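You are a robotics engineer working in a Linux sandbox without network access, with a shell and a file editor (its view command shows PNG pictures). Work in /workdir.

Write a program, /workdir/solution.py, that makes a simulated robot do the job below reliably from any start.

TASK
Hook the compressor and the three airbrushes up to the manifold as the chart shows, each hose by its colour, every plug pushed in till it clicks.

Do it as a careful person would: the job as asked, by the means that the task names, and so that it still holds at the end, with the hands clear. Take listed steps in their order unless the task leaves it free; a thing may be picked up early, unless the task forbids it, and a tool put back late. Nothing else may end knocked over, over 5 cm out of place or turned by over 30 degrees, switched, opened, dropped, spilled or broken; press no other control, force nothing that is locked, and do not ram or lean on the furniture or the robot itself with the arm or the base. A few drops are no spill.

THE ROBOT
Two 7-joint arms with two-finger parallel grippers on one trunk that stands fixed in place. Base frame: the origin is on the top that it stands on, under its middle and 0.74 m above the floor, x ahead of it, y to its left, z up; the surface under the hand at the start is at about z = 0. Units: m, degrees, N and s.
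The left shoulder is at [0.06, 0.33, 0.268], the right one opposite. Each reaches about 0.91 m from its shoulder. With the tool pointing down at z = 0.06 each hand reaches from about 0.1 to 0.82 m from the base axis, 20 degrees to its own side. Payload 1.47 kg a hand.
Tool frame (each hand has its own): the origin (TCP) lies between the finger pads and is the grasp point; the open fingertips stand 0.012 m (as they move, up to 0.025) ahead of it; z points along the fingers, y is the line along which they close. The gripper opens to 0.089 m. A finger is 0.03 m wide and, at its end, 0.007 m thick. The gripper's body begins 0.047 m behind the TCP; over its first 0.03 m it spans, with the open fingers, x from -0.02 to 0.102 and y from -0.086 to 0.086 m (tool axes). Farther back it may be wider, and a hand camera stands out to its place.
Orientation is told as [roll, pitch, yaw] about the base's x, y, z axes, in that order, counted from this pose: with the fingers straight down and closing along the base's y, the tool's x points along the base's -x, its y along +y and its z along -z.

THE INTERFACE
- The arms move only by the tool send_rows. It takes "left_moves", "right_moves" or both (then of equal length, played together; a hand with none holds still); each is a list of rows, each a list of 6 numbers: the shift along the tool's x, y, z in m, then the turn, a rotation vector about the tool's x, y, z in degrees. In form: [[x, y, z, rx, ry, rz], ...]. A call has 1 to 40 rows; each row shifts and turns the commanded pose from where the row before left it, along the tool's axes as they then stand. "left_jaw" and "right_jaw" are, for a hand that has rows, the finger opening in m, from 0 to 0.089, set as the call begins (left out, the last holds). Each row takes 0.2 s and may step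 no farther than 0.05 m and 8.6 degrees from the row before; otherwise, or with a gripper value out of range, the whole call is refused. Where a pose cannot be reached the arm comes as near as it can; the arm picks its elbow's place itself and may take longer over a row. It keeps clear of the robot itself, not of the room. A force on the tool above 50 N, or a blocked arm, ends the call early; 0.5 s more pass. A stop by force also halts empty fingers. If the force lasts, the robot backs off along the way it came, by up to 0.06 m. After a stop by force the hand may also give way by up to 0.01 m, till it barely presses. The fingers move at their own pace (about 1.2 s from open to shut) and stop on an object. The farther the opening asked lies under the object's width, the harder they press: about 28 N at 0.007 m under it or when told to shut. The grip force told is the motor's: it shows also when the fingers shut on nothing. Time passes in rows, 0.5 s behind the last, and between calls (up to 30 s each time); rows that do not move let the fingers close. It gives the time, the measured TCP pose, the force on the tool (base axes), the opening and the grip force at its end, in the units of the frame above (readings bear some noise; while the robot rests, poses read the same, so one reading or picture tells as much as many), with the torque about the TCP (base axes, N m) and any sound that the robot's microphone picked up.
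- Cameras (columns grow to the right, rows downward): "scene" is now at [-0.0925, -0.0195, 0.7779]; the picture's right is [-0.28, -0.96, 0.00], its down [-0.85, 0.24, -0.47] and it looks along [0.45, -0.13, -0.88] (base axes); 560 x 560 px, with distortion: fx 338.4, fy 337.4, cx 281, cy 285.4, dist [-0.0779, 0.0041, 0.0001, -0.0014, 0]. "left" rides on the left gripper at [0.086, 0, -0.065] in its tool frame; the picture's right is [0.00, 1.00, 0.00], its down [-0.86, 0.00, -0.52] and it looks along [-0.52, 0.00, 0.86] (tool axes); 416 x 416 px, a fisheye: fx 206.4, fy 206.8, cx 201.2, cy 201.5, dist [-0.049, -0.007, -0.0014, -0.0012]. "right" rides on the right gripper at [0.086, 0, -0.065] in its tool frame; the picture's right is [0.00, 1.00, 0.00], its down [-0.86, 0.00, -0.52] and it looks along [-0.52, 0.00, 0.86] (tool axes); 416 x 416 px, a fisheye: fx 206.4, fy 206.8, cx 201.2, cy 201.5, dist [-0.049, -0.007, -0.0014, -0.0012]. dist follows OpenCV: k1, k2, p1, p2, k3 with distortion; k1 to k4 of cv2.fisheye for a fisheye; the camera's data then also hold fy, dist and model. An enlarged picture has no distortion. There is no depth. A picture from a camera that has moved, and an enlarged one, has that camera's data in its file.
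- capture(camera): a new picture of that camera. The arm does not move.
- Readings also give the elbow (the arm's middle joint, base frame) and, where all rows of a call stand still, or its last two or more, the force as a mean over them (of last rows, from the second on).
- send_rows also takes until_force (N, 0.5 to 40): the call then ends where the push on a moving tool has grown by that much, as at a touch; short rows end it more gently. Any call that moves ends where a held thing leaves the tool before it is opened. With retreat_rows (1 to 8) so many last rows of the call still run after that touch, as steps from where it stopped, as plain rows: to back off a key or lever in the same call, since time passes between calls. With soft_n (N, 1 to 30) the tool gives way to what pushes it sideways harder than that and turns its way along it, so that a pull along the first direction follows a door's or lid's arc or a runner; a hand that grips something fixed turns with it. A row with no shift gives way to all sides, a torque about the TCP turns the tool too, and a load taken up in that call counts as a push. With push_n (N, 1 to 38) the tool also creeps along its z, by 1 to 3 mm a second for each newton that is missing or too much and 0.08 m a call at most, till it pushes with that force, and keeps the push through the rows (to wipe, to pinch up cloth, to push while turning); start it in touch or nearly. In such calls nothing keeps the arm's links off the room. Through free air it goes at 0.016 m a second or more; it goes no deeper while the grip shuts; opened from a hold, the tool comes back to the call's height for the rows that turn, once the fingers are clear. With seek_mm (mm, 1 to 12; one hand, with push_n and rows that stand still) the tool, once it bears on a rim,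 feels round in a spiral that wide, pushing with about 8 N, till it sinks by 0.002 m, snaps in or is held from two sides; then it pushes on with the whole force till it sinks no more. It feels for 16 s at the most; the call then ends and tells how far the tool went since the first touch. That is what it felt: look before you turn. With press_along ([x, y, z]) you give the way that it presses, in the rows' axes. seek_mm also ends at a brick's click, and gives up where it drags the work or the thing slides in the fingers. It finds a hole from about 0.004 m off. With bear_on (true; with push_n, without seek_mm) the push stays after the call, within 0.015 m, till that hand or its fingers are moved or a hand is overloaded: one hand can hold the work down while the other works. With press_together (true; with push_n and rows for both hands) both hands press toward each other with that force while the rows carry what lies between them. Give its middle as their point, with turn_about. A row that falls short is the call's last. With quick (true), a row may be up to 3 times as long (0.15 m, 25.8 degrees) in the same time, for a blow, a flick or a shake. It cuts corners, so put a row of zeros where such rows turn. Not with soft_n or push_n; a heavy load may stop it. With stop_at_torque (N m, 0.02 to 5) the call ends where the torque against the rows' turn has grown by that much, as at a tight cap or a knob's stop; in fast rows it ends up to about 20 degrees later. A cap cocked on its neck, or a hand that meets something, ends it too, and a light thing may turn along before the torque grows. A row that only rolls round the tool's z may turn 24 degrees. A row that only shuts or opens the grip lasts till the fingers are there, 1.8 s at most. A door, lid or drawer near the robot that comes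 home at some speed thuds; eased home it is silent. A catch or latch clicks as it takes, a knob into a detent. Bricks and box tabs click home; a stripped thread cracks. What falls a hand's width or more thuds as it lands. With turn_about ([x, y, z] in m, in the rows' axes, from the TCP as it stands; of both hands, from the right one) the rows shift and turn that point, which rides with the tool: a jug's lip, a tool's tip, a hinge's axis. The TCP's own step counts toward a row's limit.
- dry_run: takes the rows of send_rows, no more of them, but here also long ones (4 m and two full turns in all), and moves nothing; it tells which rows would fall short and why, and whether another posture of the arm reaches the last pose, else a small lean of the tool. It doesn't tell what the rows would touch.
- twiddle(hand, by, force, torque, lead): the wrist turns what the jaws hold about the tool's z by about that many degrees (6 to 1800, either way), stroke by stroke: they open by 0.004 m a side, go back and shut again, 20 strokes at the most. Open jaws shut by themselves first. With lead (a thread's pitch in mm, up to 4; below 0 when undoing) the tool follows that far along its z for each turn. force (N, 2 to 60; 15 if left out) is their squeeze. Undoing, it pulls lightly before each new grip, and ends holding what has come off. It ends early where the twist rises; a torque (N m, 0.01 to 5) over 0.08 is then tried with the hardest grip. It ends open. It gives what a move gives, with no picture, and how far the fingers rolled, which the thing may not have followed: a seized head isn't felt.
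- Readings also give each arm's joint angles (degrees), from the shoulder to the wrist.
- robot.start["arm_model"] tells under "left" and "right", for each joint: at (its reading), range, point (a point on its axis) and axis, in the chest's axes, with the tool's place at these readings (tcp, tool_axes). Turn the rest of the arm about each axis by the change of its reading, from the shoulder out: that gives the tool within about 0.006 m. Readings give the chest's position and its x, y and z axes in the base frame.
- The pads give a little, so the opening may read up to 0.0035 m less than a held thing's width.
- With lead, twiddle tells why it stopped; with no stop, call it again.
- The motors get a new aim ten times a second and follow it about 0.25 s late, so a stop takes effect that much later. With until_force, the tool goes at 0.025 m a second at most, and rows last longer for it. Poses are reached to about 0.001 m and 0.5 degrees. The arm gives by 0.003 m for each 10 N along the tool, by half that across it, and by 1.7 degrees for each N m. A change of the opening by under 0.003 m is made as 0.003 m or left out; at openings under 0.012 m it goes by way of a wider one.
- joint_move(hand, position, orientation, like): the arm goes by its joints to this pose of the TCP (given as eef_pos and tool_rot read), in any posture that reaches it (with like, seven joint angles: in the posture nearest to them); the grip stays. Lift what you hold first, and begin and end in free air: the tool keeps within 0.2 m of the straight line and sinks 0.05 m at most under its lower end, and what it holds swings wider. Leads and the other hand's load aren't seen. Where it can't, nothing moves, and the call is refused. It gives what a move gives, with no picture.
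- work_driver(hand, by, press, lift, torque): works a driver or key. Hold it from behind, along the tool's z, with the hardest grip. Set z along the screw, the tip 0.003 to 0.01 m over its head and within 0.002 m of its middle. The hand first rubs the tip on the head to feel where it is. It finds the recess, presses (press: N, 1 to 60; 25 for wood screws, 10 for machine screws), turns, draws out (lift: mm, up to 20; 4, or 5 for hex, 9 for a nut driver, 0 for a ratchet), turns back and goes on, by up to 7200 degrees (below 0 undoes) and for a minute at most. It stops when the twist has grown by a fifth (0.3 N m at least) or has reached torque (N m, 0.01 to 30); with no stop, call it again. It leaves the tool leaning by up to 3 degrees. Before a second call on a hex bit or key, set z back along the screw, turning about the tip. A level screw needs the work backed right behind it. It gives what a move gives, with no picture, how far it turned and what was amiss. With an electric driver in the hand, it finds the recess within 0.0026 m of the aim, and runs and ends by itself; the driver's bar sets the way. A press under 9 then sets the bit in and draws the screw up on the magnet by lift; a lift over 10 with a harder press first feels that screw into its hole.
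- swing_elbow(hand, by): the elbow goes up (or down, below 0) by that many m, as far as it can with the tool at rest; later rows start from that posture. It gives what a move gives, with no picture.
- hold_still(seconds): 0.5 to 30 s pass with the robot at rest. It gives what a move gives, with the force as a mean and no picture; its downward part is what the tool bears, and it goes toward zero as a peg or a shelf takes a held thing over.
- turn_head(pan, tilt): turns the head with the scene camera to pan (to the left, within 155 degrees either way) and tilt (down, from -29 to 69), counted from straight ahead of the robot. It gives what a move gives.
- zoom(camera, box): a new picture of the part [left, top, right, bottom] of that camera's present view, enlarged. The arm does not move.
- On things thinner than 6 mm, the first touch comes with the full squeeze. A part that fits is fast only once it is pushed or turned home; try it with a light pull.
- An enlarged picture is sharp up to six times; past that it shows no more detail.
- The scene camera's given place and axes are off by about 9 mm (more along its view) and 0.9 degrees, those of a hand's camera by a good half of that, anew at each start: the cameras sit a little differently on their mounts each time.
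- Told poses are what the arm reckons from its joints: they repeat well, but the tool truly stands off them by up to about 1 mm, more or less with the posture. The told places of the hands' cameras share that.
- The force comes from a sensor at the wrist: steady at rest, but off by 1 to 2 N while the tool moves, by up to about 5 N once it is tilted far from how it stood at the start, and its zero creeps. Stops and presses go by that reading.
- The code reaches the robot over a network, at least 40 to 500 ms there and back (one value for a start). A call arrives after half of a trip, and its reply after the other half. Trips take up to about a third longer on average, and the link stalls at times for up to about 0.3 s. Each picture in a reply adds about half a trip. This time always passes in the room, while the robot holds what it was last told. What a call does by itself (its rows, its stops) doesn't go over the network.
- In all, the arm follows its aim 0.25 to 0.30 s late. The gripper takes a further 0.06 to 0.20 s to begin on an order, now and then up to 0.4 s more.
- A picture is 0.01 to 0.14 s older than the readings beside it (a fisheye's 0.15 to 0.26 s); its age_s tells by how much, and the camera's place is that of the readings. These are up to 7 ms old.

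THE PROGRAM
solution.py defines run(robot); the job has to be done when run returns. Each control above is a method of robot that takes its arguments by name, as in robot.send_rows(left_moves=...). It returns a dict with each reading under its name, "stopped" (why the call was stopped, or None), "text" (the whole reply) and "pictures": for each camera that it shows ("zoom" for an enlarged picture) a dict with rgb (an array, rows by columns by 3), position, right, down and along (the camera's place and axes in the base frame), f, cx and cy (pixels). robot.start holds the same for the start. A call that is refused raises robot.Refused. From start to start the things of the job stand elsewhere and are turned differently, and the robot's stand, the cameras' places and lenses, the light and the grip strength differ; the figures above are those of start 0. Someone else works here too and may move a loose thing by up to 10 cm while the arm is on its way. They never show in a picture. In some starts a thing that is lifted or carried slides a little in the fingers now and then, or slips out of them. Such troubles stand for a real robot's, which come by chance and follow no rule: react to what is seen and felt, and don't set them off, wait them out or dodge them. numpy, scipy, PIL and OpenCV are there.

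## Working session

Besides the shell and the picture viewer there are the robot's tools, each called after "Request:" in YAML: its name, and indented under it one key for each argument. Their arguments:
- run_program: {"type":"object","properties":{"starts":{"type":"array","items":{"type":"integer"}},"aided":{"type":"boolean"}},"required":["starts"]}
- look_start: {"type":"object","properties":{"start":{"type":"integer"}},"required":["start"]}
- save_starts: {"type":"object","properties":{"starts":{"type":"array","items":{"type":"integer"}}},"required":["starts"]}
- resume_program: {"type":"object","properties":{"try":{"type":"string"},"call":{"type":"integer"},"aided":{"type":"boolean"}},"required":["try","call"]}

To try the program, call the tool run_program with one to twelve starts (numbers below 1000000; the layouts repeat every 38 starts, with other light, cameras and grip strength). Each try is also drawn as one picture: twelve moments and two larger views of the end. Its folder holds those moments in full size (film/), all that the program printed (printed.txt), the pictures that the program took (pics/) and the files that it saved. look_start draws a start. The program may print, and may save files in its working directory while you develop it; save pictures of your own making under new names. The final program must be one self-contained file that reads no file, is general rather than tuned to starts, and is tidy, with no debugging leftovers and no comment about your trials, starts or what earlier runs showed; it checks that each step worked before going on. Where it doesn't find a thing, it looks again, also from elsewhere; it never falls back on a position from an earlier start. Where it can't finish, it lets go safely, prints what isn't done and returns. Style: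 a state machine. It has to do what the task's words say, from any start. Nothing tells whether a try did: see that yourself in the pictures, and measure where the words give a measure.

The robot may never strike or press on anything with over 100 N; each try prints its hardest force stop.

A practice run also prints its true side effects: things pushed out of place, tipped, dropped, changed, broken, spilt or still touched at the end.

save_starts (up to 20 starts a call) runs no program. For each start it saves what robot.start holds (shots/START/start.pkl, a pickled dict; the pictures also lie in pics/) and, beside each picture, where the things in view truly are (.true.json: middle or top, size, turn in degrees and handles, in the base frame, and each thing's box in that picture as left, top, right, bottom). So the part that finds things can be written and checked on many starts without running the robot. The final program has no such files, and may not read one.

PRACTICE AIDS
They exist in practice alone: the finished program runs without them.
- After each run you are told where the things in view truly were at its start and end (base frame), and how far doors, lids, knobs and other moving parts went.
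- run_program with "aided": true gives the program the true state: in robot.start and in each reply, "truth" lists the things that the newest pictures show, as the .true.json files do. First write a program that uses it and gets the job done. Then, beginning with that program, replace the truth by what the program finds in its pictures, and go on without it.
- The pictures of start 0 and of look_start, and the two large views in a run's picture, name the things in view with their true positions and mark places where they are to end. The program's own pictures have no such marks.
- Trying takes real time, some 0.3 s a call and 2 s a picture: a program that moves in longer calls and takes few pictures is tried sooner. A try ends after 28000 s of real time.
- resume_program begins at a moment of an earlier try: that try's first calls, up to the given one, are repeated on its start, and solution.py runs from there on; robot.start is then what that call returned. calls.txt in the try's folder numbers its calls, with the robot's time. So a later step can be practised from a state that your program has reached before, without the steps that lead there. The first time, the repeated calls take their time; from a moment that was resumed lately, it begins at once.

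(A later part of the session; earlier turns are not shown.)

```bash
cd /workdir && cat src/h_job.py
```

```text
# ---------------------------------------------------------------- the job

STANDOFF, STARTED_DEPTH, HOME_DEPTH = 0.03, 0.0105, 0.017
USUAL_GRIP, NARROW_OPENING = np.array([0.0, 0.0, 0.016]), 0.024
ENTRY_FORCE, FREE_STANDING_FORCE, LATCH_FORCE, BRACE_FORCE = 16.0, 18.0, 44.0, 24.0
HEAD_POSES = ((-8, 58), (-18, 54), (4, 62))
SETBACK_LIMIT, MOVE_LIMIT = 14, 18


class Job:
    """The state machine: each state is a method that returns the next one."""

    def __init__(self, robot):
        self.rig = Rig(robot)
        self.left, self.right = self.rig.arms.values()
        self.bench = self.views = self.plugs = None
        self.arm = self.socket = None
        self.grasp = self.move = self.grip = self.lean = self.rest = None
        self.setbacks = self.moves = 0

    def run(self):
        state = self.calibrate
        while state:
            try:
                state = state()
            except Setback as setback:
                print(f"{state.__name__}: {setback}")
                self.setbacks += 1
                if self.socket:
                    self.socket.tries += 1
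                    self.socket.bad_spots += [self.grasp.place] if self.grasp else []
                state = self.recover if self.setbacks < SETBACK_LIMIT else self.give_up

    # Getting to know the bench

    def calibrate(self):
        for arm in self.left, self.right:
            arm.jaw(FINGER_OPENING)
            for ahead, across, yaw in ((0.3, 0.25, 80), (0.27, 0.35, 50), (0.25, 0.15, 100)):
                side = arm.chain.side
                arm.travel(Pose(np.array([ahead, side * across, 0.23]), side * yaw))
                if arm.calibrate():
                    break
            else:
                raise Setback(f"the {arm.hand} camera doesn't see its fingers")
            arm.park()
        return self.survey

    def survey(self):
        rig = self.rig
        rig.face(*HEAD_POSES[self.setbacks % len(HEAD_POSES)])
        ahead = (0.45, 0.35, 0.55)[self.setbacks % 3]
        tiles = [rig.look((ahead, across, 0.07), 0.16) for across in (0.14, -0.05, -0.24, -0.43)]
        seen, true = [], []
        for arm, *row in ((self.left, 4, PORT_HEIGHT, PORT_PITCH), (self.right, 3, BRUSH_HEIGHT, BRUSH_PITCH)):
            seen.append(find_row(tiles, *row))
            if seen[-1] is None:
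                raise Setback(f"no row of {row[0]} sockets in sight")
            true.append(self.measure_row(arm, seen[-1], row))
        rotation, shift = camera_correction(tiles[0].place, np.concatenate(seen), np.concatenate(true))
        rig.correction = rotation @ rig.correction[0], rotation @ rig.correction[1] + shift
        ports, brushes = true
        yaw = yaw_of(ports[0] - brushes[-1]) - 90
        handles = brush_colours(rig.look(brushes[1] + 0.04 * UP, 0.15), brushes, yaw)
        middle = (ports[-1] + brushes[0]) / 2
        chart = read_chart(rig.look(middle + 0.17 * heading(yaw) + 0.13 * UP, 0.33), middle, yaw)
        if handles is None or chart is None:
            raise Setback("the airbrushes' colours or the chart can't be made out")
        self.bench = Bench(ports, brushes, chart[0], handles, chart[1])
        rig.boxes = self.bench.boxes()
        return self.inspect

    def measure_row(self, arm, guesses, row):
        for yaw, pitch in ((15, -20), (30, -30), (5, -12)):
            arm.travel(arm.viewpoint(guesses.mean(0), 0.23, arm.chain.side * yaw, pitch))
            mouths = find_row([arm.look(guess, 0.05) for guess in guesses], *row)
            if mouths is not None:
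                arm.park()
                return mouths
        raise Setback(f"the {arm.hand} camera doesn't find the row of {row[0]} sockets")

    def locate_compressor(self):
        for body in teal_bodies(self.rig.overview())[:3]:
            found = find_compressor(self.rig.look(body - [0.05, 0, 0], 0.14))
            if found:
                self.bench.outlet = self.bench.outlet or Socket("compressor", *found, BLACK, "left", 1)
                self.bench.outlet.mouth, self.bench.outlet.yaw = found
                self.rig.boxes = self.bench.boxes()
                return
        raise Setback("the compressor isn't in sight")

    def inspect(self):
        """With both hands out of the way: what sits in the sockets, and where do the loose plugs lie?"""
        self.arm = self.socket = self.grasp = None
        self.left.park()
        self.right.park()
        self.locate_compressor()
        self.views, self.plugs = [], []
        self.add_views(self.rig.look((0.3, across, 0), 0.22) for across in (0.2, -0.15, -0.5))
        self.check_sockets()
        if all(socket.state == SEATED for socket in self.bench.sockets):
            print("All plugs have clicked in.")
            return None
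        for arm in self.right, self.left:
            if len(self.plugs) < sum(socket.state == EMPTY for socket in self.bench.sockets):
                spots = grid([0.2, 0.38], arm.chain.side * np.array([0.35, 0.5, 0.65]), [0.0])
                self.add_views(arm.look(spot, 0.1) for spot in spots if self.bench.margin(spot) > 0)
        return self.choose

    def add_views(self, views):
        """Adds pictures of the bench and the loose plugs that they show."""
        views = list(views)
        found = self.plugs + [plug for view in views for plug in find_plugs(view, self.rig.boxes)]
        self.views, self.plugs = self.views + views, []
        for plug in sorted(found, key=lambda plug: -plug.likeness):
            known = [other.place for other in self.plugs if other.colour == plug.colour]
            if self.bench.margin(plug.place) > 0 and all(math.dist(plug.place, place) > 0.03 for place in known):
                self.plugs.append(plug)

    def check_sockets(self):
        """Finds plugs that have come out. After a pop that none of them accounts for, no plug is trusted."""
        popped, self.rig.heard = "pop" in self.rig.heard, []
        for socket in self.bench.sockets:
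            if socket.state != EMPTY and not any(socket.shows_plug(view) for view in self.views):
                if find_hole(self.rig.look(socket.mouth, 0.1), socket.mouth, socket.yaw, 0.004)[1] > HOLE_LIKENESS:
                    print(f"{socket.name}: the plug has come out")
                    socket.state, socket.has_clicked, popped = EMPTY, False, False
        for socket in self.bench.sockets if popped else []:
            socket.state = min(socket.state, STARTED)
        self.rig.boxes = self.bench.boxes()

    # Choosing what to do next

    def choose(self):
        """Of the sockets that are due, serves the most pressing one."""
        waiting = [socket for socket in self.bench.sockets if socket.state != SEATED]
        for _, due in itertools.groupby(sorted(waiting, key=lambda socket: socket.turn), lambda socket: socket.turn):
            grasps = {socket: self.direct_grasp(socket) for socket in due}
            for socket in sorted(grasps, key=lambda socket: self.urgency(socket, grasps[socket])):
                self.socket, self.grasp = socket, grasps[socket]
                if socket.state == STARTED:
                    return self.regrip
                if (not self.grasp or socket.mishaps_at(self.grasp.place)) and self.plan_fetch():
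                    return self.fetch
                if self.grasp:
                    return self.pick
        raise Setback("no plug or hose can be taken")

    def urgency(self, socket, grasp):
        """First what is begun; then plugs close under the sockets, which other hoses would soon shut in."""
        if socket.state == STARTED or grasp and socket.tries:
            return 0
        plug = self.plug_for(socket)
        if not grasp and plug and (self.bench.manifold - plug.place) @ heading(self.bench.yaw) < 0.07:
            return 1
        return 2 if grasp else 3

    def direct_grasp(self, socket):
        plug = socket.state == EMPTY and self.plug_for(socket)
        grasp = plug and plug_grasp(self.takers(socket), plug.place, plug.yaw)
        return grasp if grasp and not grasp.cluttered(plug.view) else None

    def plan_fetch(self):
        socket = self.socket
        plugs = self.plug_for(socket), self.plug_for(self.bench.mate(socket))
        self.move = None
        if self.moves < MOVE_LIMIT:
            self.move = Fetch(self.rig, self.bench, socket, self.takers(socket), self.views, *plugs).best()
            DEBUG_FETCH(self, plugs[0])
        return self.move is not None

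    def takers(self, socket):
        """The hands that can bring a plug to a socket, the handier one first."""
        arm = self.rig.arms[socket.hand]
        helps = self.lean_at(socket, arm.other, -STANDOFF, NARROW_OPENING) is not None
        return [arm, arm.other] if helps else [arm]

    def lean_at(self, socket, arm, depth, opening, pitches=(0,), favoured=0):
        """The lean that leaves a hand the most room while it pushes a plug home from this depth, or None."""
        choices = []
        with self.rig.among(self.bench.boxes(without=[socket])):
            for roll, pitch in itertools.product((0, 8, -8, 15, -15, 22, -22), pitches):
                lean = np.array([roll, pitch, 0]) @ level_axes(socket.yaw)
                first, last = (socket.pose_for(at, USUAL_GRIP, lean) for at in (depth, HOME_DEPTH))
                found = [arm.posture(pose, opening=opening) for pose in (first, last, first.drawn_back(0.06))]
                if all(found) and all(arm.chain.slack(joints) > 8 for joints, _ in found):
                    room = min(0.015, *(room for _, room in found))
                    choices.append((room - 0.0002 * abs(roll - favoured) + 0.0001 * pitch, lean))
                    if choices[-1][0] == 0.015:
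                        break
        return max(choices, key=lambda choice: choice[0])[1] if choices else None

    def plug_for(self, socket):
        """The loose plug that belongs in a socket: of two, the one on its side."""
        mate = self.bench.mate(socket)
        own = [plug for plug in self.plugs if plug.colour == socket.colour][:1 + (mate.state == EMPTY)]
        side = heading(self.bench.yaw + (90 if socket.hand == "left" else -90))
        if len(own) == 2:
            return max(own, key=lambda plug: plug.place @ side)
        return next((plug for plug in own if mate.state != EMPTY or heading(plug.yaw) @ side > 0), None)

    # Taking hold

    def approach(self):
        """Hovers over a plug or hose, looks where it lies now, and gives the grasp that fits that."""
        grasp, colour = self.grasp, self.socket.colour
        self.arm = arm = grasp.arm
        arm.jaw(grasp.part.opening)
        arm.travel(grasp.pose.drawn_back(LOOK_RISE))
        view = arm.look(grasp.place, 0.07)
        if grasp.part is PLUG:
            before = self.plug_for(self.socket)
            spots = [(plug.place - GRASP_BEHIND * heading(plug.yaw), plug.yaw)
                     for plug in find_plugs(view, self.rig.boxes) if plug.colour == colour
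                     and math.dist(plug.place, before.place) < 0.03 and abs(wrap(plug.yaw - before.yaw)) < 45]
        else:
            found = (find_hose(view, colour, grasp.place + along * heading(grasp.yaw), grasp.yaw, 0.02)
                     for along in sorted(span(0.036, 0.012), key=abs))
            spots = [(place, yaw) for place, yaw, likeness in found if likeness > 0.5]
        if not spots:
            raise Setback(f"the {NAMES[colour]} hose isn't where it lay")
        for place, yaw in spots:
            fitting = grasp._replace(place=place, yaw=grasp.yaw + wrap(2 * (yaw - grasp.yaw)) / 2)
            if not fitting.cluttered(view) and arm.posture(fitting.pose):
                return fitting
        raise Setback("there is no room for the fingers")

    def close_on(self, grasp):
        """Goes down around what lies on the bench and shuts the fingers on it."""
        arm, pose, (least, most) = self.arm, grasp.pose, grasp.part.widths
        self.grasp = grasp
        arm.creep(pose.drawn_back(0.05))
        if not arm.feel(pose) and arm.pose.place[2] > pose.place[2] + 0.0025:
            raise Setback("the fingers came down on something %.4f" % (arm.pose.place[2] - pose.place[2]))
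        arm.jaw(0)
        if not least < arm.opening < most:
            width = arm.opening
            arm.jaw(grasp.part.opening)
            raise Setback(f"the fingers didn't close on what they should {width}")

    def fetch(self):
        """Moves the hose's end to where its plug can be taken."""
        self.moves += 1
        self.grasp = self.move.grasp
        self.close_on(self.approach())
        arm, path = self.arm, self.move.path(self.grasp.pose)
        arm.follow([path, path[1:], path[2:]])
        if not arm.holds:
            raise Setback("the hose has slipped from the fingers")
        arm.feel(self.move.lay.shifted(0.004 * UP))
        arm.withdraw()
        self.socket.tries += 1
        return self.inspect

    def pick(self):
        self.lean = self.lean_at(self.socket, self.grasp.arm, -STANDOFF, PLUG.widths[1])
        if self.lean is None:
            raise Setback(f"the {self.grasp.arm.hand} hand has no room at the socket")
        self.close_on(self.approach())
        pose = self.grasp.pose.at_height(self.arm.pose.place[2])
        self.grip = pose.axes.T @ (self.grasp.place - pose.place)
        return self.carry

    # Plugging in

    def pose_for(self, depth, offset=0.0):
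        return self.socket.pose_for(depth, self.grip, self.lean).shifted(offset)

    def depth(self):
        return (self.arm.pose.place - self.pose_for(0).place) @ self.socket.way

    def check_hold(self):
        if self.arm.opening < PLUG.widths[0] - 0.002:
            raise Setback("the plug isn't between the fingers")

    def carry(self):
        self.arm.travel(self.pose_for(-1.5 * STANDOFF).drawn_up(CARRY_HEIGHT))
        self.check_hold()
        self.arm.follow([[self.pose_for(-STANDOFF)]])
        return self.aim

    def aim(self):
        """Sees where the hole is and how the plug sits in the fingers; leans the hand till the plug is level."""
        arm, socket = self.arm, self.socket
        for leans_left in (2, 1, 0):
            self.rest = arm.nudge(np.zeros(3))
            self.check_hold()
            view = arm.look(socket.mouth - 0.04 * socket.way, 0.045)
            place, axes = view.tool
            mouth, likeness = find_hole(view, socket.mouth, socket.yaw, 0.008)
            seen = fit_held_plug(view, socket.colour, place + axes @ self.grip + GRASP_BEHIND * socket.way, socket.yaw)
            DEBUG_AIM(self, view, mouth, likeness)
            if likeness < HOLE_LIKENESS or not seen:
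                raise Setback("the socket isn't where it was" if seen else "the plug can't be made out")
            socket.mouth, (tip, axis) = mouth, seen
            pitch = math.degrees(math.asin(axis[2]))
            grip, lean = axes.T @ (tip - PINCH_TO_TIP * axis - place), self.lean + pitch * heading(socket.yaw + 90)
            with self.rig.among(self.bench.boxes(without=[socket])):
                can_lean = leans_left and all(arm.posture(socket.pose_for(at, grip, lean)) for at in (-STANDOFF, HOME_DEPTH))
            if abs(pitch) < ASKEW or not can_lean:
                break
            self.grip, self.lean = grip, lean
            arm.creep(self.pose_for(-STANDOFF))
        self.grip = axes.T @ (tip - PINCH_TO_TIP * socket.way - place)
        arm.nudge(self.pose_for(-0.012).place - place)
        return self.insert

    def press(self, limit):
        """Pushes the plug along the socket, easing sideways loads, till it snaps or the force is reached."""
        way = self.socket.way
        force = self.arm.reading("force") - self.rest
        log = []
        for _ in range(14):
            missing = limit + force @ way
            if "snap" in self.rig.heard or missing < 1.5 or self.depth() > HOME_DEPTH + 0.005:
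                break
            across = force - (force @ way) * way
            ease = 0.6 * across if self.depth() > 0.003 else 0
            force = self.arm.nudge((min(missing, 10) * way + ease) / ARM_STIFFNESS) - self.rest
            log.append("%.1f/%.0f" % (self.depth() * 1000, -force @ way))
        print("    push", *log, self.rig.heard)
        return "snap" in self.rig.heard

    def relax(self):
        for _ in range(4):
            force = self.arm.reading("force") - self.rest
            if np.linalg.norm(force) > 4:
                self.arm.nudge(0.75 * force / ARM_STIFFNESS)

    def insert(self):
        arm, socket = self.arm, self.socket
        socket.state = STARTED
        ring = [0.0035 * (math.cos(a) * UP + math.sin(a) * heading(socket.yaw + 90)) for a in np.arange(6) * math.pi / 3]
        for offset in [0.0] + ring:
            arm.nudge(self.pose_for(-0.004, offset).place - arm.pose.place)
            arm.nudge(self.pose_for(0.002, offset).place - arm.pose.place)
            if self.press(ENTRY_FORCE) or self.depth() > 0.006:
                break
            self.relax()
            arm.nudge(-0.004 * socket.way)
        else:
            arm.creep(self.pose_for(-STANDOFF))
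            socket.state = EMPTY
            raise Setback("the plug doesn't find the hole")
        if self.press(FREE_STANDING_FORCE if socket is self.bench.outlet else LATCH_FORCE):
            socket.state, socket.has_clicked = SEATED, True
        return self.release

    def regrip(self):
        """Takes a plug that sits in its socket without having clicked; at the compressor, with the right hand."""
        socket = self.socket
        loose = socket is self.bench.outlet
        self.arm = arm = self.right if loose else self.rig.arms[socket.hand]
        self.grip = USUAL_GRIP
        for opening in FINGER_OPENING, NARROW_OPENING:
            self.lean = self.lean_at(socket, arm, STARTED_DEPTH, opening, (0, -10, -20), 15 * loose)
            if self.lean is not None:
                break
        else:
            raise Setback(f"the {arm.hand} hand can't reach the plug")
        pose = self.pose_for(STARTED_DEPTH)
        arm.jaw(opening)
        with self.rig.among(self.bench.boxes(without=[socket])):
            print("  regrip", self.lean.round(0), opening, arm.posture(pose)[1])
            arm.travel(pose)
        self.rest = arm.nudge(np.zeros(3))
        arm.jaw(0)
        if not arm.holds:
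            socket.state = EMPTY
        self.check_hold()
        self.relax()
        return self.brace if loose else self.press_home

    def brace(self):
        """The left hand holds the compressor down, clear of its knob, so that the push doesn't shove it away."""
        socket, arm = self.socket, self.left
        arm.jaw(0)
        choices = []
        with self.rig.among(self.bench.boxes(without=[socket, "compressor"])):
            for slant, along, toward, spin in itertools.product((30, 42), (0.06, 0.085), (-90, -120), (135, 180, 225)):
                spot = socket.mouth + np.array([along, 0.037, 0.055]) @ level_axes(socket.yaw)
                top = Pose(spot, toward + spin, slant * heading(toward - 90)).drawn_back(tip_reach(0))
                found = arm.posture(top)
                if found and arm.chain.slack(found[0]) > 8 and arm.posture(top.shifted(0.04 * UP)):
                    choices.append((min(found[1], 0.025) - 0.0006 * slant, top))
            if not choices:
                raise Setback("the left hand can't reach the compressor's top")
            room, top = max(choices, key=lambda choice: choice[0])
            print("  hold", top.yaw, top.lean.round(), arm.posture(top)[1])
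            arm.travel(top.shifted(0.04 * UP))
        if arm.feel(top.shifted(-0.015 * UP), 5):
            raise Setback("the left hand doesn't meet the compressor's top")
        arm.act("send_rows", push_n=BRACE_FORCE, bear_on=True, press_along=(top.axes.T @ -UP).tolist(),
                **arm.moves([np.zeros(6)] * 6))
        return self.press_home

    def press_home(self):
        """A plug that had clicked before and takes the whole force is home. One that jams is drawn out again."""
        arm, socket = self.arm, self.socket
        clicked = self.press(LATCH_FORCE)
        if clicked or socket.has_clicked and (self.rest - arm.reading("force")) @ socket.way > LATCH_FORCE - 3:
            socket.state, socket.has_clicked = SEATED, True
            return self.release
        self.relax()
        if arm.feel(self.pose_for(-STANDOFF), 36):
            socket.state, self.rig.heard = EMPTY, []
            self.grasp = Grasp(arm, PLUG, (socket.mouth - 0.12 * socket.way) * [1, 1, 0], socket.yaw)
        raise Setback("the plug doesn't click")

    def release(self):
        self.relax()
        self.unbrace()
        self.arm.withdraw()
        if self.socket.state == SEATED:
            print(f"{self.socket.name}: the {NAMES[self.socket.colour]} plug is in")
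        return self.inspect

    def unbrace(self):
        if self.arm is self.right and self.left.shut:
            self.left.nudge(0.012 * UP)
            self.left.withdraw()
            self.left.park()

    # Trouble

    def recover(self):
        """Lays down what is held and takes the hands up."""
        with contextlib.suppress(Setback):
            self.unbrace()
        arm, self.arm = self.arm, None
        if arm and arm.holds and self.socket.state == EMPTY:
            with contextlib.suppress(Setback):
                if arm.pose.place[2] > 0.05:
                    arm.travel(self.grasp.pose.drawn_back(0.04))
            arm.feel(arm.pose.at_height(self.grasp.pose.place[2] + 0.003))
        self.socket = None
        for arm in self.left, self.right:
            if arm.shut or arm.pose.place[2] < FREE_HEIGHT - 0.005:
                arm.withdraw()
        return self.inspect if self.bench else self.calibrate

    def give_up(self):
        for step in self.recover, self.recover, self.left.park, self.right.park:
            with contextlib.suppress(Setback):
                step()
        sockets = [socket.name for socket in self.bench.sockets if socket.state != SEATED] if self.bench else ["any socket"]
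        print("Not done: no plug has clicked into", ", ".join(sockets))


def run(robot):
    Job(robot).run()
```

```bash
cd /workdir && cat src/b_colour.py src/c_fixtures.py src/d_plugs.py
```

```text
# ---------------------------------------------------------------- colours

BLACK, PINK, BLUE, TEAL, BRASS, LIGHT, WARM, DARK = range(8)
NAMES = ("black", "pink", "blue", "teal")
HUES = {PINK: (343, 18, 28), BLUE: (227, 12, 19), TEAL: (192, 16, 22), BRASS: (38, 18, 30)}


def ramp(value, start, end):
    return np.clip((value - start) / (end - start), 0.0, 1.0)


def paint_of(rgb):
    """For each pixel how much it is of each hose colour and of brass, how light, warm and dark it is."""
    sample = rgb[::4, ::4].reshape(-1, 3).astype(np.float32) + 1
    top = sample.max(1)
    pale = (sample.min(1) > 0.55 * top) & (top > 60)
    white = np.median(sample[pale & (top >= np.median(top[pale]))], 0) if pale.any() else np.full(3, 160.0)
    even = (cv2.GaussianBlur(rgb.astype(np.float32), (0, 0), 0.6) / white).astype(np.float32)
    hue, depth, light = cv2.split(cv2.cvtColor(even, cv2.COLOR_RGB2HSV))
    vivid = ramp(depth, 0.3, 0.55) * ramp(depth * light, 0.05, 0.11)
    paint = np.empty(rgb.shape[:2] + (8,), np.float32)
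    paint[..., BLACK] = ramp(light, 0.38, 0.24) * (1 - vivid)
    for layer, (middle, inner, outer) in HUES.items():
        paint[..., layer] = vivid * ramp(np.abs(wrap(hue - middle)), outer, inner)
    paint[..., LIGHT] = light
    paint[..., WARM] = (even[..., 0] - even[..., 2]) / (light + 0.1)
    paint[..., DARK] = 1 - np.sqrt(light)
    return paint


def sample(image, pixels):
    """Values of an image between its pixels; nought beyond its border."""
    flat = np.asarray(pixels, np.float32).reshape(-1, 2)
    grid = np.resize(flat, (-(-len(flat) // 1024), 1024, 2))
    layers = image.reshape(image.shape[:2] + (-1,))
    values = [cv2.remap(np.ascontiguousarray(layers[..., i]), grid, None, cv2.INTER_LINEAR).ravel()[:len(flat)]
              for i in range(layers.shape[2])]
    return np.stack(values, -1).reshape(np.shape(pixels)[:-1] + image.shape[2:])


def grid(*spans):
    """All combinations of the spans' values, one to a row."""
    return np.stack(np.meshgrid(*spans, indexing="ij"), -1).reshape(-1, len(spans))


def span(reach, step):
    return np.arange(-reach, reach + step / 2, step)


def fit_outline(view, outline, guess, spread, shifts, blur):
    """Fits a thing's edges to a picture; gives its parameters and the share of the edges that were seen.

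    outline(parameters) gives points on the edges, the way out of the thing at each, and the picture's layer
    that fades there. The first three parameters shift the thing; the best of the given shifts starts the fit,
    which then looks for the edges within blur metres.
    """
    def in_picture(parameters):
        points, out, layers = outline(parameters)
        pixels = view.project(points)
        return points, pixels, unit(view.project(points + 1e-4 * out) - pixels), layers

    def along_normals(pixels, offsets):
        spots = pixels[..., None, :] + offsets[:, None] * normals[:, None]
        values = np.zeros(spots.shape[:-1], np.float32)
        for layer in set(layers):
            values[..., layers == layer, :] = sample(view.paint[..., layer], spots[..., layers == layer, :, :])
        return values

    def misfit(parameters):
        away = ((view.project(outline(parameters)[0]) - edges) * normals).sum(1) * seen / (scale * reach / 3)
        return np.r_[away / (1 + away ** 2) ** 0.35, (parameters - guess) / spread]

    guess = np.array(guess, float)
    fitted = guess.copy()
    points, _, normals, layers = in_picture(fitted)
    scale = view.scale(points.mean(0))
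    inside_out = along_normals(view.project(points + shifts[:, None]), scale * blur * np.array([-0.6, 0.6]))
    fitted[:3] += shifts[(inside_out @ [1.0, -1.0]).sum(1).argmax()]
    for reach in (blur, blur / 2, blur / 3):
        _, pixels, normals, layers = in_picture(fitted)
        offsets = span(scale * reach + 1.5, 0.25)
        fade = -ndimage.gaussian_filter1d(along_normals(pixels, offsets), 4, axis=1, order=1)
        seen = (fade.max(1) > 0.018) & (fade.argmax(1) % (len(offsets) - 1) > 0)
        edges = pixels + offsets[fade.argmax(1), None] * normals
        result = least_squares(misfit, fitted, x_scale=spread, max_nfev=15)
        fitted = result.x
    return fitted, float(np.mean(seen & (np.abs(result.fun[:len(seen)]) < 1.2)))


def polygon_edges(corners, pairs, normal, count):
    """Points along these edges, each with the way to its right as seen against the normal."""
    starts, ends = corners[pairs[:, 0]], corners[pairs[:, 1]]
    points = starts[:, None] + np.linspace(0.2, 0.8, count)[:, None] * (ends - starts)[:, None]
    return points.reshape(-1, 3), np.repeat(unit(np.cross(ends - starts, normal)), count, 0)


# ---------------------------------------------------------------- sockets, compressor and chart

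PORT_HEIGHT, PORT_PITCH = 0.055, 0.06
BRUSH_HEIGHT, BRUSH_PITCH = 0.093, 0.085
LABEL_PLACE, LABEL_HALF = np.array([0.0224, 0.0, 0.0246]), np.array([0.0, 0.0428, 0.0111])
CHART_DEPTH, CHART_FOOT, CHART_LEAN, CHART_MARGIN = 0.13, 0.096, 0.386, 0.165
HOLE_LIKENESS = 0.33


def socket_likeness(view, mouths, yaw):
    """How much each place looks like a dark hole in a brass face."""
    angles = np.arange(12) * math.pi / 6
    circle = np.outer(np.cos(angles), heading(yaw + 90)) + np.outer(np.sin(angles), UP)
    spots = np.r_[0.0015 * circle[::3], 0.0033 * circle, 0.0057 * circle]
    seen = view.shows(mouths[:, None] + spots, [LIGHT, WARM])
    (hole_light, hole_warm), (face_light, face_warm) = seen[:, :16].mean(1).T, seen[:, 16:].mean(1).T
    dullest = np.sort(seen[:, 16:, 1], 1)[:, :4].mean(1)
    return np.minimum(face_warm - hole_warm + 1 - hole_light / (face_light + 0.05), 4 * dullest) / 2


def find_hole(view, guess, yaw, radius):
    """The socket mouth at the guess's height that lies within the radius, and how like one it looks."""
    best = np.array(guess, float)
    for reach, step in ((radius, 0.001), (0.0015, 0.0002)):
        mouths = best + grid(span(reach, step), span(reach, step), [0.0])
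        likeness = socket_likeness(view, mouths, yaw)
        best = mouths[likeness.argmax()]
    return np.average(mouths, 0, np.maximum(likeness - 0.97 * likeness.max(), 1e-9)), float(likeness.max())


def find_holes(view, height, yaw):
    """All socket mouths in a picture, each with its likeness, supposing that they lie at this height."""
    size = round(0.016 * float(view.scale(view.at_height(np.full(2, len(view.rgb) / 2), height))))
    step = max(size // 24, 1)
    rows, columns = np.nonzero(cv2.blur(view.paint[..., BRASS], (size, size))[::step, ::step] > 0.12)
    if not len(rows):
        return []
    mouths = view.at_height(np.c_[columns, rows] * float(step), height)
    likeness = socket_likeness(view, mouths, yaw)
    found = []
    while likeness.max() > 0.8 * HOLE_LIKENESS and len(found) < 12:
        mouth = mouths[likeness.argmax()]
        found.append(find_hole(view, mouth, yaw, 0.001))
        likeness[np.linalg.norm(mouths - mouth, axis=1) < 0.02] = 0
    return [hole for hole in found if hole[1] > HOLE_LIKENESS]


def find_row(views, count, height, pitch):
    """The mouths of so many sockets that stand in a row, from left to right, or None."""
    holes = [hole for view in views for hole in find_holes(view, height, 0.0)]
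    mouths = np.array([mouth for mouth, _ in holes])
    best, row = 0.0, None
    for left, right in itertools.permutations(mouths, 2):
        line = left - right
        if abs(np.linalg.norm(line) / (pitch * (count - 1)) - 1) < 0.06 and abs(yaw_of(line) - 90) < 30:
            apart = np.linalg.norm(np.linspace(left, right, count)[:, None] - mouths, axis=2)
            likeness = sum(holes[i][1] for i in apart.argmin(1))
            if apart.min(1).max() < 0.005 and likeness > best:
                best, row = likeness, mouths[apart.argmin(1)]
    return row


def camera_correction(camera, seen, true):
    """The turn and shift that make a camera which saw points at some places see them at their true ones."""
    rays = unit(seen - camera)

    def misfit(p):
        return np.r_[(unit(true - camera - p[:3]) - rays @ turn(p[3:]).T).ravel() / 0.0012, p[:3] / 0.007, p[3:] / 0.01]

    p = least_squares(misfit, np.zeros(6)).x
    return turn(p[3:]), camera + p[:3] - turn(p[3:]) @ camera


def label_contrast(view, middles, yaw):
    """How clearly the compressor's white label stands on teal at these places, facing this way."""
    corners = np.array([(0, -1, -1), (0, -1, 1), (0, 1, 1), (0, 1, -1)]) * LABEL_HALF @ level_axes(yaw)
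    points, out = polygon_edges(corners, np.array([(0, 1), (1, 2), (2, 3), (3, 0)]), -heading(yaw), 12)
    outside, inside = (view.shows(middles[:, None] + points + 0.0012 * way, [TEAL, LIGHT]) for way in (out, -out))
    edges = ((outside - inside) @ [0.5, -0.5]).reshape(-1, 4, 12).mean(2)
    return np.minimum(edges.mean(1), 2 * edges.min(1) + 0.1)


def find_compressor(view):
    """The mouth of the compressor's socket and the heading that leads into it, going by its label; or None."""
    body = cv2.morphologyEx(np.uint8(view.paint[..., TEAL] > 0.3), cv2.MORPH_OPEN, np.ones((3, 3)))
    pale = (view.paint[..., LIGHT] > 0.45) & (view.paint[..., :LIGHT].max(2) < 0.2)
    within = pale & cv2.morphologyEx(body, cv2.MORPH_CLOSE, np.ones((55, 55)))
    _, _, stats, patches = cv2.connectedComponentsWithStats(cv2.morphologyEx(within, cv2.MORPH_CLOSE, np.ones((7, 7))))
    largest = 1 + np.argsort(-stats[1:, cv2.CC_STAT_AREA])[:3]
    if not len(largest):
        return None
    middles, yaw = view.at_height(patches[largest], PORT_HEIGHT + LABEL_PLACE[2]), 0.0
    for reach, step, swing in ((0.009, 0.0015, span(75, 3)), (0.003, 0.0003, span(3, 0.5))):
        middles = (middles[:, None] + grid(span(reach, step), span(reach, step), [0.0])).reshape(-1, 3)
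        contrast = np.array([label_contrast(view, middles, yaw + by) for by in swing])
        weights = np.maximum(contrast - 0.98 * contrast.max(), 1e-12)
        middles, yaw = np.average(middles, 0, weights.sum(0))[None], yaw + np.average(swing, 0, weights.sum(1))
    return (middles[0] - LABEL_PLACE @ level_axes(yaw), float(yaw)) if contrast.max() > 0.25 else None


def teal_bodies(view):
    """Where thick teal things stand on the bench, the largest first."""
    thick = cv2.morphologyEx(np.uint8(view.paint[..., TEAL] > 0.4), cv2.MORPH_OPEN, np.ones((7, 7)))
    _, _, stats, middles = cv2.connectedComponentsWithStats(thick)
    return [view.at_height(middles[i], 0.06) for i in 1 + np.argsort(-stats[1:, cv2.CC_STAT_AREA])]


def brush_colours(view, mouths, yaw):
    """The colour of the handle above each airbrush socket, or None."""
    handle = grid([0.043], span(0.002, 0.002), np.linspace(0.05, 0.085, 8)) @ level_axes(yaw)
    seen = view.shows(mouths[:, None] + handle, [PINK, BLUE, TEAL]).mean(1)
    colours = [(PINK, BLUE, TEAL)[i] for i in seen.argmax(1)]
    return colours if seen.max(1).min() > 0.5 and len(set(colours)) == 3 else None


def read_chart(view, middle, yaw):
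    """The colours of the lines that leave ports 1 to 3 on the chart, and a point on its left edge; or None.

    The chart leans back behind the given point. Each line is a U whose left leg hangs from its port.
    """
    height, across = grid(np.arange(0.3, 0.11, -0.001), -span(0.4, 0.001)).T
    board = np.c_[CHART_DEPTH + CHART_LEAN * (height - CHART_FOOT), across, height - middle[2]]
    board = (middle + board @ level_axes(yaw)).reshape(-1, len(span(0.4, 0.001)), 3)
    legs = []
    for colour in (PINK, BLUE, TEAL):
        inked = cv2.morphologyEx(np.uint8(view.shows(board, colour) > 0.3), cv2.MORPH_CLOSE, np.ones((13, 13)))
        blots = cv2.dilate(cv2.morphologyEx(inked, cv2.MORPH_OPEN, np.ones((13, 13))), np.ones((15, 15)))
        stats = cv2.connectedComponentsWithStats(inked & ~blots)[2][1:]
        lines = stats[(stats[:, cv2.CC_STAT_WIDTH] > 40) & (stats[:, cv2.CC_STAT_HEIGHT] > 20)]
        if not len(lines):
            return None
        legs.append((lines[lines[:, cv2.CC_STAT_WIDTH].argmax(), cv2.CC_STAT_LEFT], colour))
    columns, colours = zip(*sorted(legs))
    steps = np.diff(columns)
    if steps.min() < 25 or steps.max() > 55:
        return None
    return list(colours), board[-1, columns[0]] + CHART_MARGIN * heading(yaw + 90)


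# ---------------------------------------------------------------- fingers, plugs and hoses

CAMERA_PLACE = np.array([0.0863, 0.0, -0.0646])
CAMERA_AXES = unit([[0.0, 1.0, 0.0], [-0.856, 0.0, -0.517], [-0.517, 0.0, 0.856]]).T
FINGER = np.array([[16.6, 2.0, 21.8], [17.3, 6.1, 20.9], [12.6, 7.6, 9.4], [6.0, 14.1, 15.9], [8.9, 13.1, -14.0],
                   [-11.2, 1.7, -13.1], [-13.6, -0.2, -11.8], [-15.2, 0.0, 24.9], [13.4, 0.0, 24.9]]) / 1000
FINGER_EDGES = np.array([(0, 1), (1, 2), (2, 3), (3, 4), (5, 6), (6, 7), (7, 8)])
FINGER_OPENING = 0.03

TIP, HEX_FRONT, SLEEVE_FRONT, SLEEVE_BACK, TAIL = 0.0238, 0.011, 0.0027, -0.018, -0.025
NIPPLE_RADIUS, SLEEVE_RADIUS, TAIL_RADIUS = 0.00345, 0.0079, 0.0044
TRUE_TIP, PLUG_HEIGHT = 0.025, 0.0075
PLUG_LIKENESS, LOOSE_FIT_SINK, ASKEW = 0.4, 0.0016, 4.5
HOSE_HEIGHT, HOSE_STEP = 0.004, 0.008


def fit_fingers(view, opening):
    """The turn and shift that bring a hand camera, given in the tool's frame, to its true place; and the fit."""
    def outline(p):
        points, out = polygon_edges(FINGER + [0, (opening + p[6]) / 2, 0], FINGER_EDGES, view.axes[:, 2], 4)
        points, out = np.r_[points, points * [1, -1, 1]], np.r_[out, out * [1, -1, 1]]
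        return (points - view.place) @ turn(p[3:6]).T + view.place + p[:3], out, np.full(len(out), DARK)

    shifts = grid(span(0.014, 0.001), span(0.014, 0.001), span(0.014, 0.002)) @ view.axes.T
    p, share = fit_outline(view, outline, np.zeros(7), [0.005] * 3 + [0.004] * 3 + [0.0003], shifts, 0.0015)
    back = turn(-p[3:6])
    return back, view.place - back @ (view.place + p[:3]), share


def plug_axis(yaw, pitch):
    return np.array([math.cos(yaw) * math.cos(pitch), math.sin(yaw) * math.cos(pitch), math.sin(pitch)])


def plug_outline(view, colour, pose):
    """Edges of a held plug at (x, y, z, yaw, pitch), without the sleeve's flanks, which the fingers hide."""
    axis = plug_axis(*pose[3:5])
    sight = unit(pose[:3] - view.place)
    side = unit(np.cross(axis, sight))
    face = np.cross(axis, side)
    from_behind = np.sign(axis @ sight)
    slope = (SLEEVE_RADIUS - TAIL_RADIUS) / (SLEEVE_BACK - TAIL)
    sink = np.clip(slope * (axis @ sight) / (face @ sight), -0.9, 0.9)
    edges = []
    for out in (side, -side):
        ring = math.sqrt(1 - sink ** 2) * out + sink * face
        edges += [(s * axis + NIPPLE_RADIUS * out, out, BRASS) for s in (0.019, 0.0205, 0.022, 0.0235)]
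        edges += [(s * axis + (TAIL_RADIUS + slope * (s - TAIL)) * ring, unit(ring - slope * axis), colour)
                  for s in np.linspace(TAIL + 0.001, SLEEVE_BACK - 0.002, 4)]
    for angle in span(0.45, 0.15):
        ring = math.cos(angle) * face + math.sin(angle) * side
        edges += [(TIP * axis + from_behind * NIPPLE_RADIUS * ring, axis, BRASS),
                  (SLEEVE_FRONT * axis + SLEEVE_RADIUS * ring, -axis, BRASS)]
    points, out, layers = zip(*edges)
    return pose[:3] + np.array(points), np.array(out), np.array(layers)


def fit_held_plug(view, colour, middle, yaw):
    """The tip and the axis of a plug that is held at about this place, or None.

    One picture tells little about its height, so that is changed only where a loose fit clearly asks for it.
    """
    outline = functools.partial(plug_outline, view, colour)
    shifts = grid(span(0.012, 0.001), span(0.002, 0.001), [0.0]) @ level_axes(yaw)
    guess = np.r_[middle, math.radians(yaw), 0]
    loose, loose_share = fit_outline(view, outline, guess, [0.01, 0.01, 0.01, 0.1, 0.1], shifts, 0.0012)
    change = loose - guess + [0, 0, LOOSE_FIT_SINK, 0, 0]
    guess += change * (np.abs(change) > [0, 0, 0.0025, 0, math.radians(ASKEW)])
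    fitted, share = fit_outline(view, outline, guess, [0.005, 0.005, 0.0002, 0.05, 0.03], shifts / 3, 0.0012)
    axis = plug_axis(*fitted[3:])
    DEBUG_FIT(middle, yaw, loose, loose_share, fitted, share)
    return (fitted[:3] + TRUE_TIP * axis, axis) if max(share, loose_share) > 0.35 else None


Plug = collections.namedtuple("Plug", "colour place yaw likeness view")
PLUG_PARTS = ([(0.014, 0), (0.018, 0), (0.0215, 0)],
              [(0.007, -0.004), (0.007, 0), (0.007, 0.004)],
              [(along, side) for along in (-0.001, -0.008, -0.015) for side in (-0.005, 0, 0.005)] + [(-0.024, 0)] * 2,
              [(0.0295, 0), (0.0295, 0), (0.02, -0.0072), (0.02, 0.0072), (-0.003, 0), (-0.003, 0)],
              [(along, side) for along in (-0.012, -0.028) for side in (-0.014, 0.014)])


def plug_likeness(view, places, yaws):
    """For each place, heading and colour how much that looks like a plug lying there."""
    spots = np.array([np.array(sum(PLUG_PARTS, [])) @ level_axes(yaw)[:2] for yaw in yaws])
    seen = view.shows(places[:, None, None] + spots, [BLACK, PINK, BLUE, TEAL, BRASS])
    ends = np.cumsum([len(part) for part in PLUG_PARTS[:-1]])
    nipple, collar, sleeve, beside_brass, beside_sleeve = (part.mean(2) for part in np.split(seen, ends, 2))
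    brass = (nipple + collar + 2 * np.minimum(nipple, collar)) / 4 * (1 - beside_brass)
    return brass[..., [BRASS]] * (sleeve * (1 - beside_sleeve))[..., :BRASS]


def in_sight(view, points, boxes):
    """Which of these points on the bench no box hides from the camera."""
    sight = view.place - points
    lines = points[:, None] + np.arange(0.0, 0.2, 0.005)[:, None] * (sight / sight[:, 2:])[:, None]
    return (distances_to(boxes, lines).min(1) > 0) & view.covers(points)


def find_plugs(view, boxes):
    """The plugs that lie on the bench outside of the boxes and their shadows."""
    rows, columns = np.nonzero(cv2.blur(view.paint[..., BRASS], (3, 3)) > 0.5)
    if not len(rows):
        return []
    brass = view.at_height(np.c_[columns, rows].astype(float), PLUG_HEIGHT)
    brass = np.unique(np.round(brass[view.scale(brass) > 500] / 0.0025), axis=0) * 0.0025
    brass = brass[in_sight(view, brass, boxes)]
    if not len(brass):
        return []
    yaws = np.arange(-180, 180, 10)
    middles = brass[:, None] - 0.007 * heading(yaws)
    likeness = np.concatenate([plug_likeness(view, middles[:, i], [yaw]) for i, yaw in enumerate(yaws)], 1)
    plugs = []
    while likeness.max() > 0.8 * PLUG_LIKENESS and len(plugs) < 12:
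        i, j, colour = np.unravel_index(likeness.argmax(), likeness.shape)
        places, near = middles[i, j] + grid(span(0.003, 0.0005), span(0.003, 0.0005), [0.0]), yaws[j] + span(9, 1.5)
        finer = plug_likeness(view, places, near)[..., colour]
        weights = np.maximum(finer - 0.9 * finer.max(), 0)
        place, yaw = np.average(places, 0, weights.sum(1)), np.average(near, 0, weights.sum(0))
        plugs.append(Plug(int(colour), place, float(yaw), float(finer.max()), view))
        likeness[np.linalg.norm(brass - place - 0.012 * heading(yaw), axis=1) < 0.0135] = 0
        likeness[np.linalg.norm(middles - place, axis=2) < 0.012] = 0
    return [plug for plug in plugs if plug.likeness > PLUG_LIKENESS]


class TopView(View):
    """What several pictures show on the bench, as seen from straight above."""

    PIXEL, CORNER = 0.002, np.array([-0.1, -0.9])

    def __init__(self, views, hung):
        """The hoses that hang from the given sockets are drawn wherever they may be, since their height isn't seen."""
        rows, columns = np.mgrid[:800, :400]
        points = np.dstack([np.dstack([columns, rows]) * self.PIXEL + self.CORNER, np.full(rows.shape, HOSE_HEIGHT)])
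        self.paint = np.max([view.shows(points, slice(LIGHT)) for view in views], 0)
        eye, ghosts = views[0].place, np.zeros_like(self.paint)
        for socket in hung:
            near = np.linalg.norm(points - socket.mouth, axis=2) < 0.28
            for z in np.arange(0.015, socket.mouth[2], 0.01):
                seen = self.shows(eye + (points[near] - eye) * eye[2] / (eye[2] - z), socket.colour)
                ghosts[near, socket.colour] = np.maximum(ghosts[near, socket.colour], seen)
        self.paint = np.maximum(self.paint, ghosts)

    def project(self, points):
        return (np.asarray(points)[..., :2] - self.CORNER) / self.PIXEL

    def free_room(self, without):
        """A function that tells how far points lie from the nearest hose but the one of the given colour."""
        taken = ndimage.uniform_filter(np.delete(self.paint[..., :BRASS], without, 2).max(2), 3) > 0.4
        distances = np.float32(ndimage.distance_transform_edt(~taken) * self.PIXEL)
        return lambda points: sample(distances, self.project(points))


def hose_likeness(view, colour, points, yaws):
    """How much a line of this colour and of a hose's width runs through each point at its heading."""
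    middle, left, right = (view.shows(points + by * heading(yaws + 90), colour) for by in (0, 0.0075, -0.0075))
    return middle * (1 - 0.85 * np.maximum(left, right))


def trace_hose(view, colour, start, yaw):
    """Follows a hose from a point on; gives points along it, a step apart, and its heading at each."""
    bends = span(16, 4)
    paths, scores = np.array([[np.r_[start[:2], HOSE_HEIGHT, yaw]]]), np.zeros(1)
    best, top = paths[0], 0.0
    for _ in range(round(0.75 / HOSE_STEP)):
        yaws = paths[:, -1, 3:] + bends
        ways = HOSE_STEP * heading(yaws)
        seen = sum(hose_likeness(view, colour, paths[:, -1:, :3] + share * ways, yaws) for share in (0.5, 1.0)) / 2
        totals = (scores[:, None] + seen - 0.25 - 0.001 * bends ** 2).ravel()
        ends = np.dstack([paths[:, -1:, :3] + ways, yaws]).reshape(-1, 4)
        order = np.argsort(-totals)
        kept = order[np.sort(np.unique(np.round(ends[order] / [0.002, 0.002, 1, 8]), axis=0, return_index=True)[1])[:80]]
        paths, scores = np.concatenate([paths[kept // len(bends)], ends[kept, None]], 1), totals[kept]
        if scores[0] > top:
            best, top = paths[0], scores[0]
        elif scores[0] < top - 2.0:
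            break
    return best[:, :3], best[:, 3]


def find_hose(view, colour, near, yaw, reach):
    """The point and heading of the hose that passes within reach of a point, and how like one it looks."""
    across, yaws = grid(span(reach, 0.0005), yaw + span(40, 2)).T
    points = near * [1, 1, 0] + HOSE_HEIGHT * UP + across[:, None] * heading(yaw + 90)
    ways = heading(yaws)
    likeness = np.mean([hose_likeness(view, colour, points + by * ways, yaws) for by in span(0.018, 0.003)], 0)
    close = (np.abs(across - across[likeness.argmax()]) < 0.004) * np.maximum(likeness - 0.9 * likeness.max(), 1e-9)
    return np.average(points, 0, close), float(np.average(yaws, 0, close)), float(likeness.max())
```

```bash
cd /workdir && cat dev/debug.py dev/mock.py dev/t_brace.py dev/ed.py; ls runs | tail -30; nproc
```

```text
_print = print
def print(*a):
    line = ' '.join(map(str, a))
    open('log.txt', 'a').write(line + '\n')
    if line.startswith(('Not done', 'All plugs')): _print(line)

_call = Rig.call
def _logged(self, control, **a):
    r = _call(self, control, **a)
    if r.get('truth') is not None: self.truth = r['truth']
    if (r.get('stopped') and ('as much as was asked' not in r['stopped'] or a.get('until_force') == SNAG_FORCE)) or ('heard' in r['text'] and 'heard: snap' not in r['text']):
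        print('   [%s %.0f] %s %s' % (control, r['clock'], (r.get('stopped') or '')[:110], [l for l in r['text'].splitlines() if 'heard' in l]))
    return r
Rig.call = _logged

_r = lambda v: ' '.join('%.1f' % x for x in v)
_D = {}
def DEBUG_FIT(middle, yaw, loose, loose_share, fitted, share):
    A = level_axes(yaw); g = np.r_[middle, math.radians(yaw), 0]
    _D['guess'] = g
    _D['fit'] = 'fit %s | %s s%.2f loose %s | %s s%.2f' % (_r(A @ (fitted - g)[:3] * 1000), _r(np.degrees(fitted - g)[3:]), share, _r(A @ (loose - g)[:3] * 1000), _r(np.degrees(loose - g)[3:]), loose_share)

def DEBUG_AIM(job, view, mouth, likeness):
    A = level_axes(job.socket.yaw); guess = _D['guess']
    T = [t for t in getattr(job.rig, 'truth', []) if t['name'] == NAMES[job.socket.colour] + ' hose plug']
    tt = ''
    if T:
        t = min(T, key=lambda t: np.linalg.norm(t['centre'] - guess[:3]))
        tt = 'TRUE %s t%.0f' % (_r(A @ (t['centre'] - guess[:3]) * 1000), t['tilt'] - 90)
    print('    %s hole %s l%.2f lean %s %s %s' % (_D['fit'], _r((A @ (mouth - job.socket.mouth) * 1000)[:2]), likeness, (A @ job.lean).round(), job.arm.hand, tt))
    import pickle
    DEBUG_AIM.n = getattr(DEBUG_AIM, 'n', 0) + 1
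    v = copy.copy(view); v.__dict__.pop('paint', None)
    pickle.dump(dict(view=v.__dict__, guess=guess, truth=T, socket=dict(job.socket.__dict__), hand=job.arm.hand), open('aim%02d.pkl' % DEBUG_AIM.n, 'wb'))

def DEBUG_MOVE(planner, move, length, plug, yaw):
    _D[id(move.lay)] = (length, plug, yaw); _D['n'] = len(planner.points)

def DEBUG_FETCH(job, p):
    m = job.move
    at = '%s %.0f' % (p.place[:2].round(3), p.yaw) if p else 'unseen'
    if not m: print('  no move for', job.socket.name, at); return
    g = m.grasp; length, plug, yaw = _D[id(m.lay)]
    print('  fetch %s %s: %s %s l%.2f lean%s at %s %.0f to %s %.0f h%.2f -> %s %.0f c%.2f t%.0f' % (job.socket.name, at, g.arm.hand, 'plug' if g.part is PLUG else 'hose', length, g.lean, g.place[:2].round(3), g.yaw, m.lay.place[:2].round(3), m.lay.yaw, m.start.place[2], plug[:2].round(3), yaw, m.cost, job.rig.readings['clock']))

def DEBUG_DRIFT(arm, pose, joints):
    d = arm.joints - joints; e = np.linalg.norm(arm.pose.place - pose.place)
    if np.abs(d).max() > 10 or e > 0.004: print('    drift', arm.hand, d.round(), 'err %.3f' % e, pose.place.round(2), 't%.0f' % arm.rig.readings['clock'])

_creep = Arm.creep
def _creep_logged(self, goal):
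    try: _creep(self, goal)
    except Setback:
        print('   [creep %.0f] at %s for %s force %s width %.4f' % (self.rig.readings['clock'], self.pose.place.round(3), goal.place.round(3), self.reading('force'), self.opening)); raise
Arm.creep = _creep_logged
import sys, time; sys.path.insert(0,'dev')
exec(open('dev/t_geo.py').read().split("if __name__=='__main__':\n  ims=[]\n  for k in (0,1,6,16)")[0])
_p=print; exec(open('dev/debug.py').read()); print=_p
np.set_printoptions(precision=2,suppress=True)
from multiprocessing import Pool
class R: pass
def put(rig,h,p,j=None,w=.03):
    a=rig.arms[h]; j=a.chain.postures(p.place,p.yaw,p.axes)[0][1] if j is None else j
    rig.readings.update({h+'_eef_pos':p.place,h+'_tool_rot':tool_angles(p.axes),h+'_joint angles':j,h+'_width':w})
def mock(k):
    P=load(k); F=scene_fix(P); B=P['B']; C=P['C']; yaw=C['yaw']+90; S=np.array(C['centre'])-.095*heading(yaw); S[2]=.055
    r=R(); r.start=start(k); job=Job(r); rig=job.rig; rig.scene=View(P['scene'])
    tm=np.array([[B[0]-.043,B[1]+d,.055] for d in (.39,.33,.27,.21)]); ta=np.array([[B[0]-.043,B[1]+d,.093] for d in (.085,0,-.085)])
    job.bench=b=Bench(tm,ta,[TEAL,PINK,BLUE],[PINK,BLUE,TEAL],tm[0]+[.1,.03,0]); b.outlet=Socket('compressor',S,yaw,BLACK,'left',1); rig.boxes=b.boxes()
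    for h in rig.arms: put(rig,h,PARKS[h])
    job.views,job.plugs=[],[]; job.add_views([View(P[n]).moved(*F) for n in 'LR'])
    return job
exec(open('dev/mock.py').read())
def one(k):
    job=mock(k); b=job.bench; rig=job.rig
    for s in b.fixed: s.state=SEATED
    so=b.outlet; rig.boxes=b.boxes(); res=[]
    for roll in (0,-8,-15,-22):
        lean=np.array([roll,0,0])@level_axes(so.yaw); p=so.pose_for(.012,USUAL_GRIP,lean)
        put(rig,'right',PARKS['right'])
        with rig.among(b.boxes(without=[so])): f=job.left.posture(p,opening=.015)
        if not f: continue
        put(rig,'left',p,f[0],.015); best=(-1,)
        with rig.among(b.boxes(without=[so,'compressor'])):
            for along,across,slant,toward,spin in itertools.product((.05,.09),(-.035,0),(30,45,58),(30,55,80),(-90,-135,-180,-225)):
                spot=so.mouth+np.array([along,across,.055])@level_axes(so.yaw)
                top=Pose(spot,toward+spin,slant*heading(toward-90)).drawn_back(tip_reach(0))
                g=job.right.posture(top,opening=1e-4)
                if g and job.right.chain.slack(g[0])>8 and job.right.posture(top.shifted(.04*UP),opening=1e-4): best=max(best,(round(min(g[1],.03)*1000),-slant,along,across,toward,spin))
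        res.append((roll,round(f[1]*1000),best))
        if best[0]>=25: break
    return '%d at %s y%.0f d%.2f %s'%(k,so.mouth[:2],so.yaw,np.linalg.norm((so.mouth-job.right.chain.shoulder)[:2]),res)
for t in Pool(2).map(one,range(20)): print(t)
def sub(path, old, new, count=1):
    path='/workdir/src/'+path if '/' not in path else path
    s=open(path).read(); assert s.count(old)>=1, (path, old); open(path,'w').write(s.replace(old,new,count))
def between(path, a, b, new):
    path='/workdir/src/'+path if '/' not in path else path
    s=open(path).read(); i=s.index(a); j=s.index(b,i); open(path,'w').write(s[:i]+new+s[j:])
011_start8
011_start9
012_start10
012_start11
012_start13
012_start14
012_start15
012_start16
012_start17
012_start18
012_start19
012_start2
013_start0
014_start0
015_start0
015_start1
016_start0
016_start1
016_start14
016_start5
016_start7
016_start9
017_start0
018_start11
018_start12
018_start13
018_start19
018_start3
018_start9
019_start12
2
```

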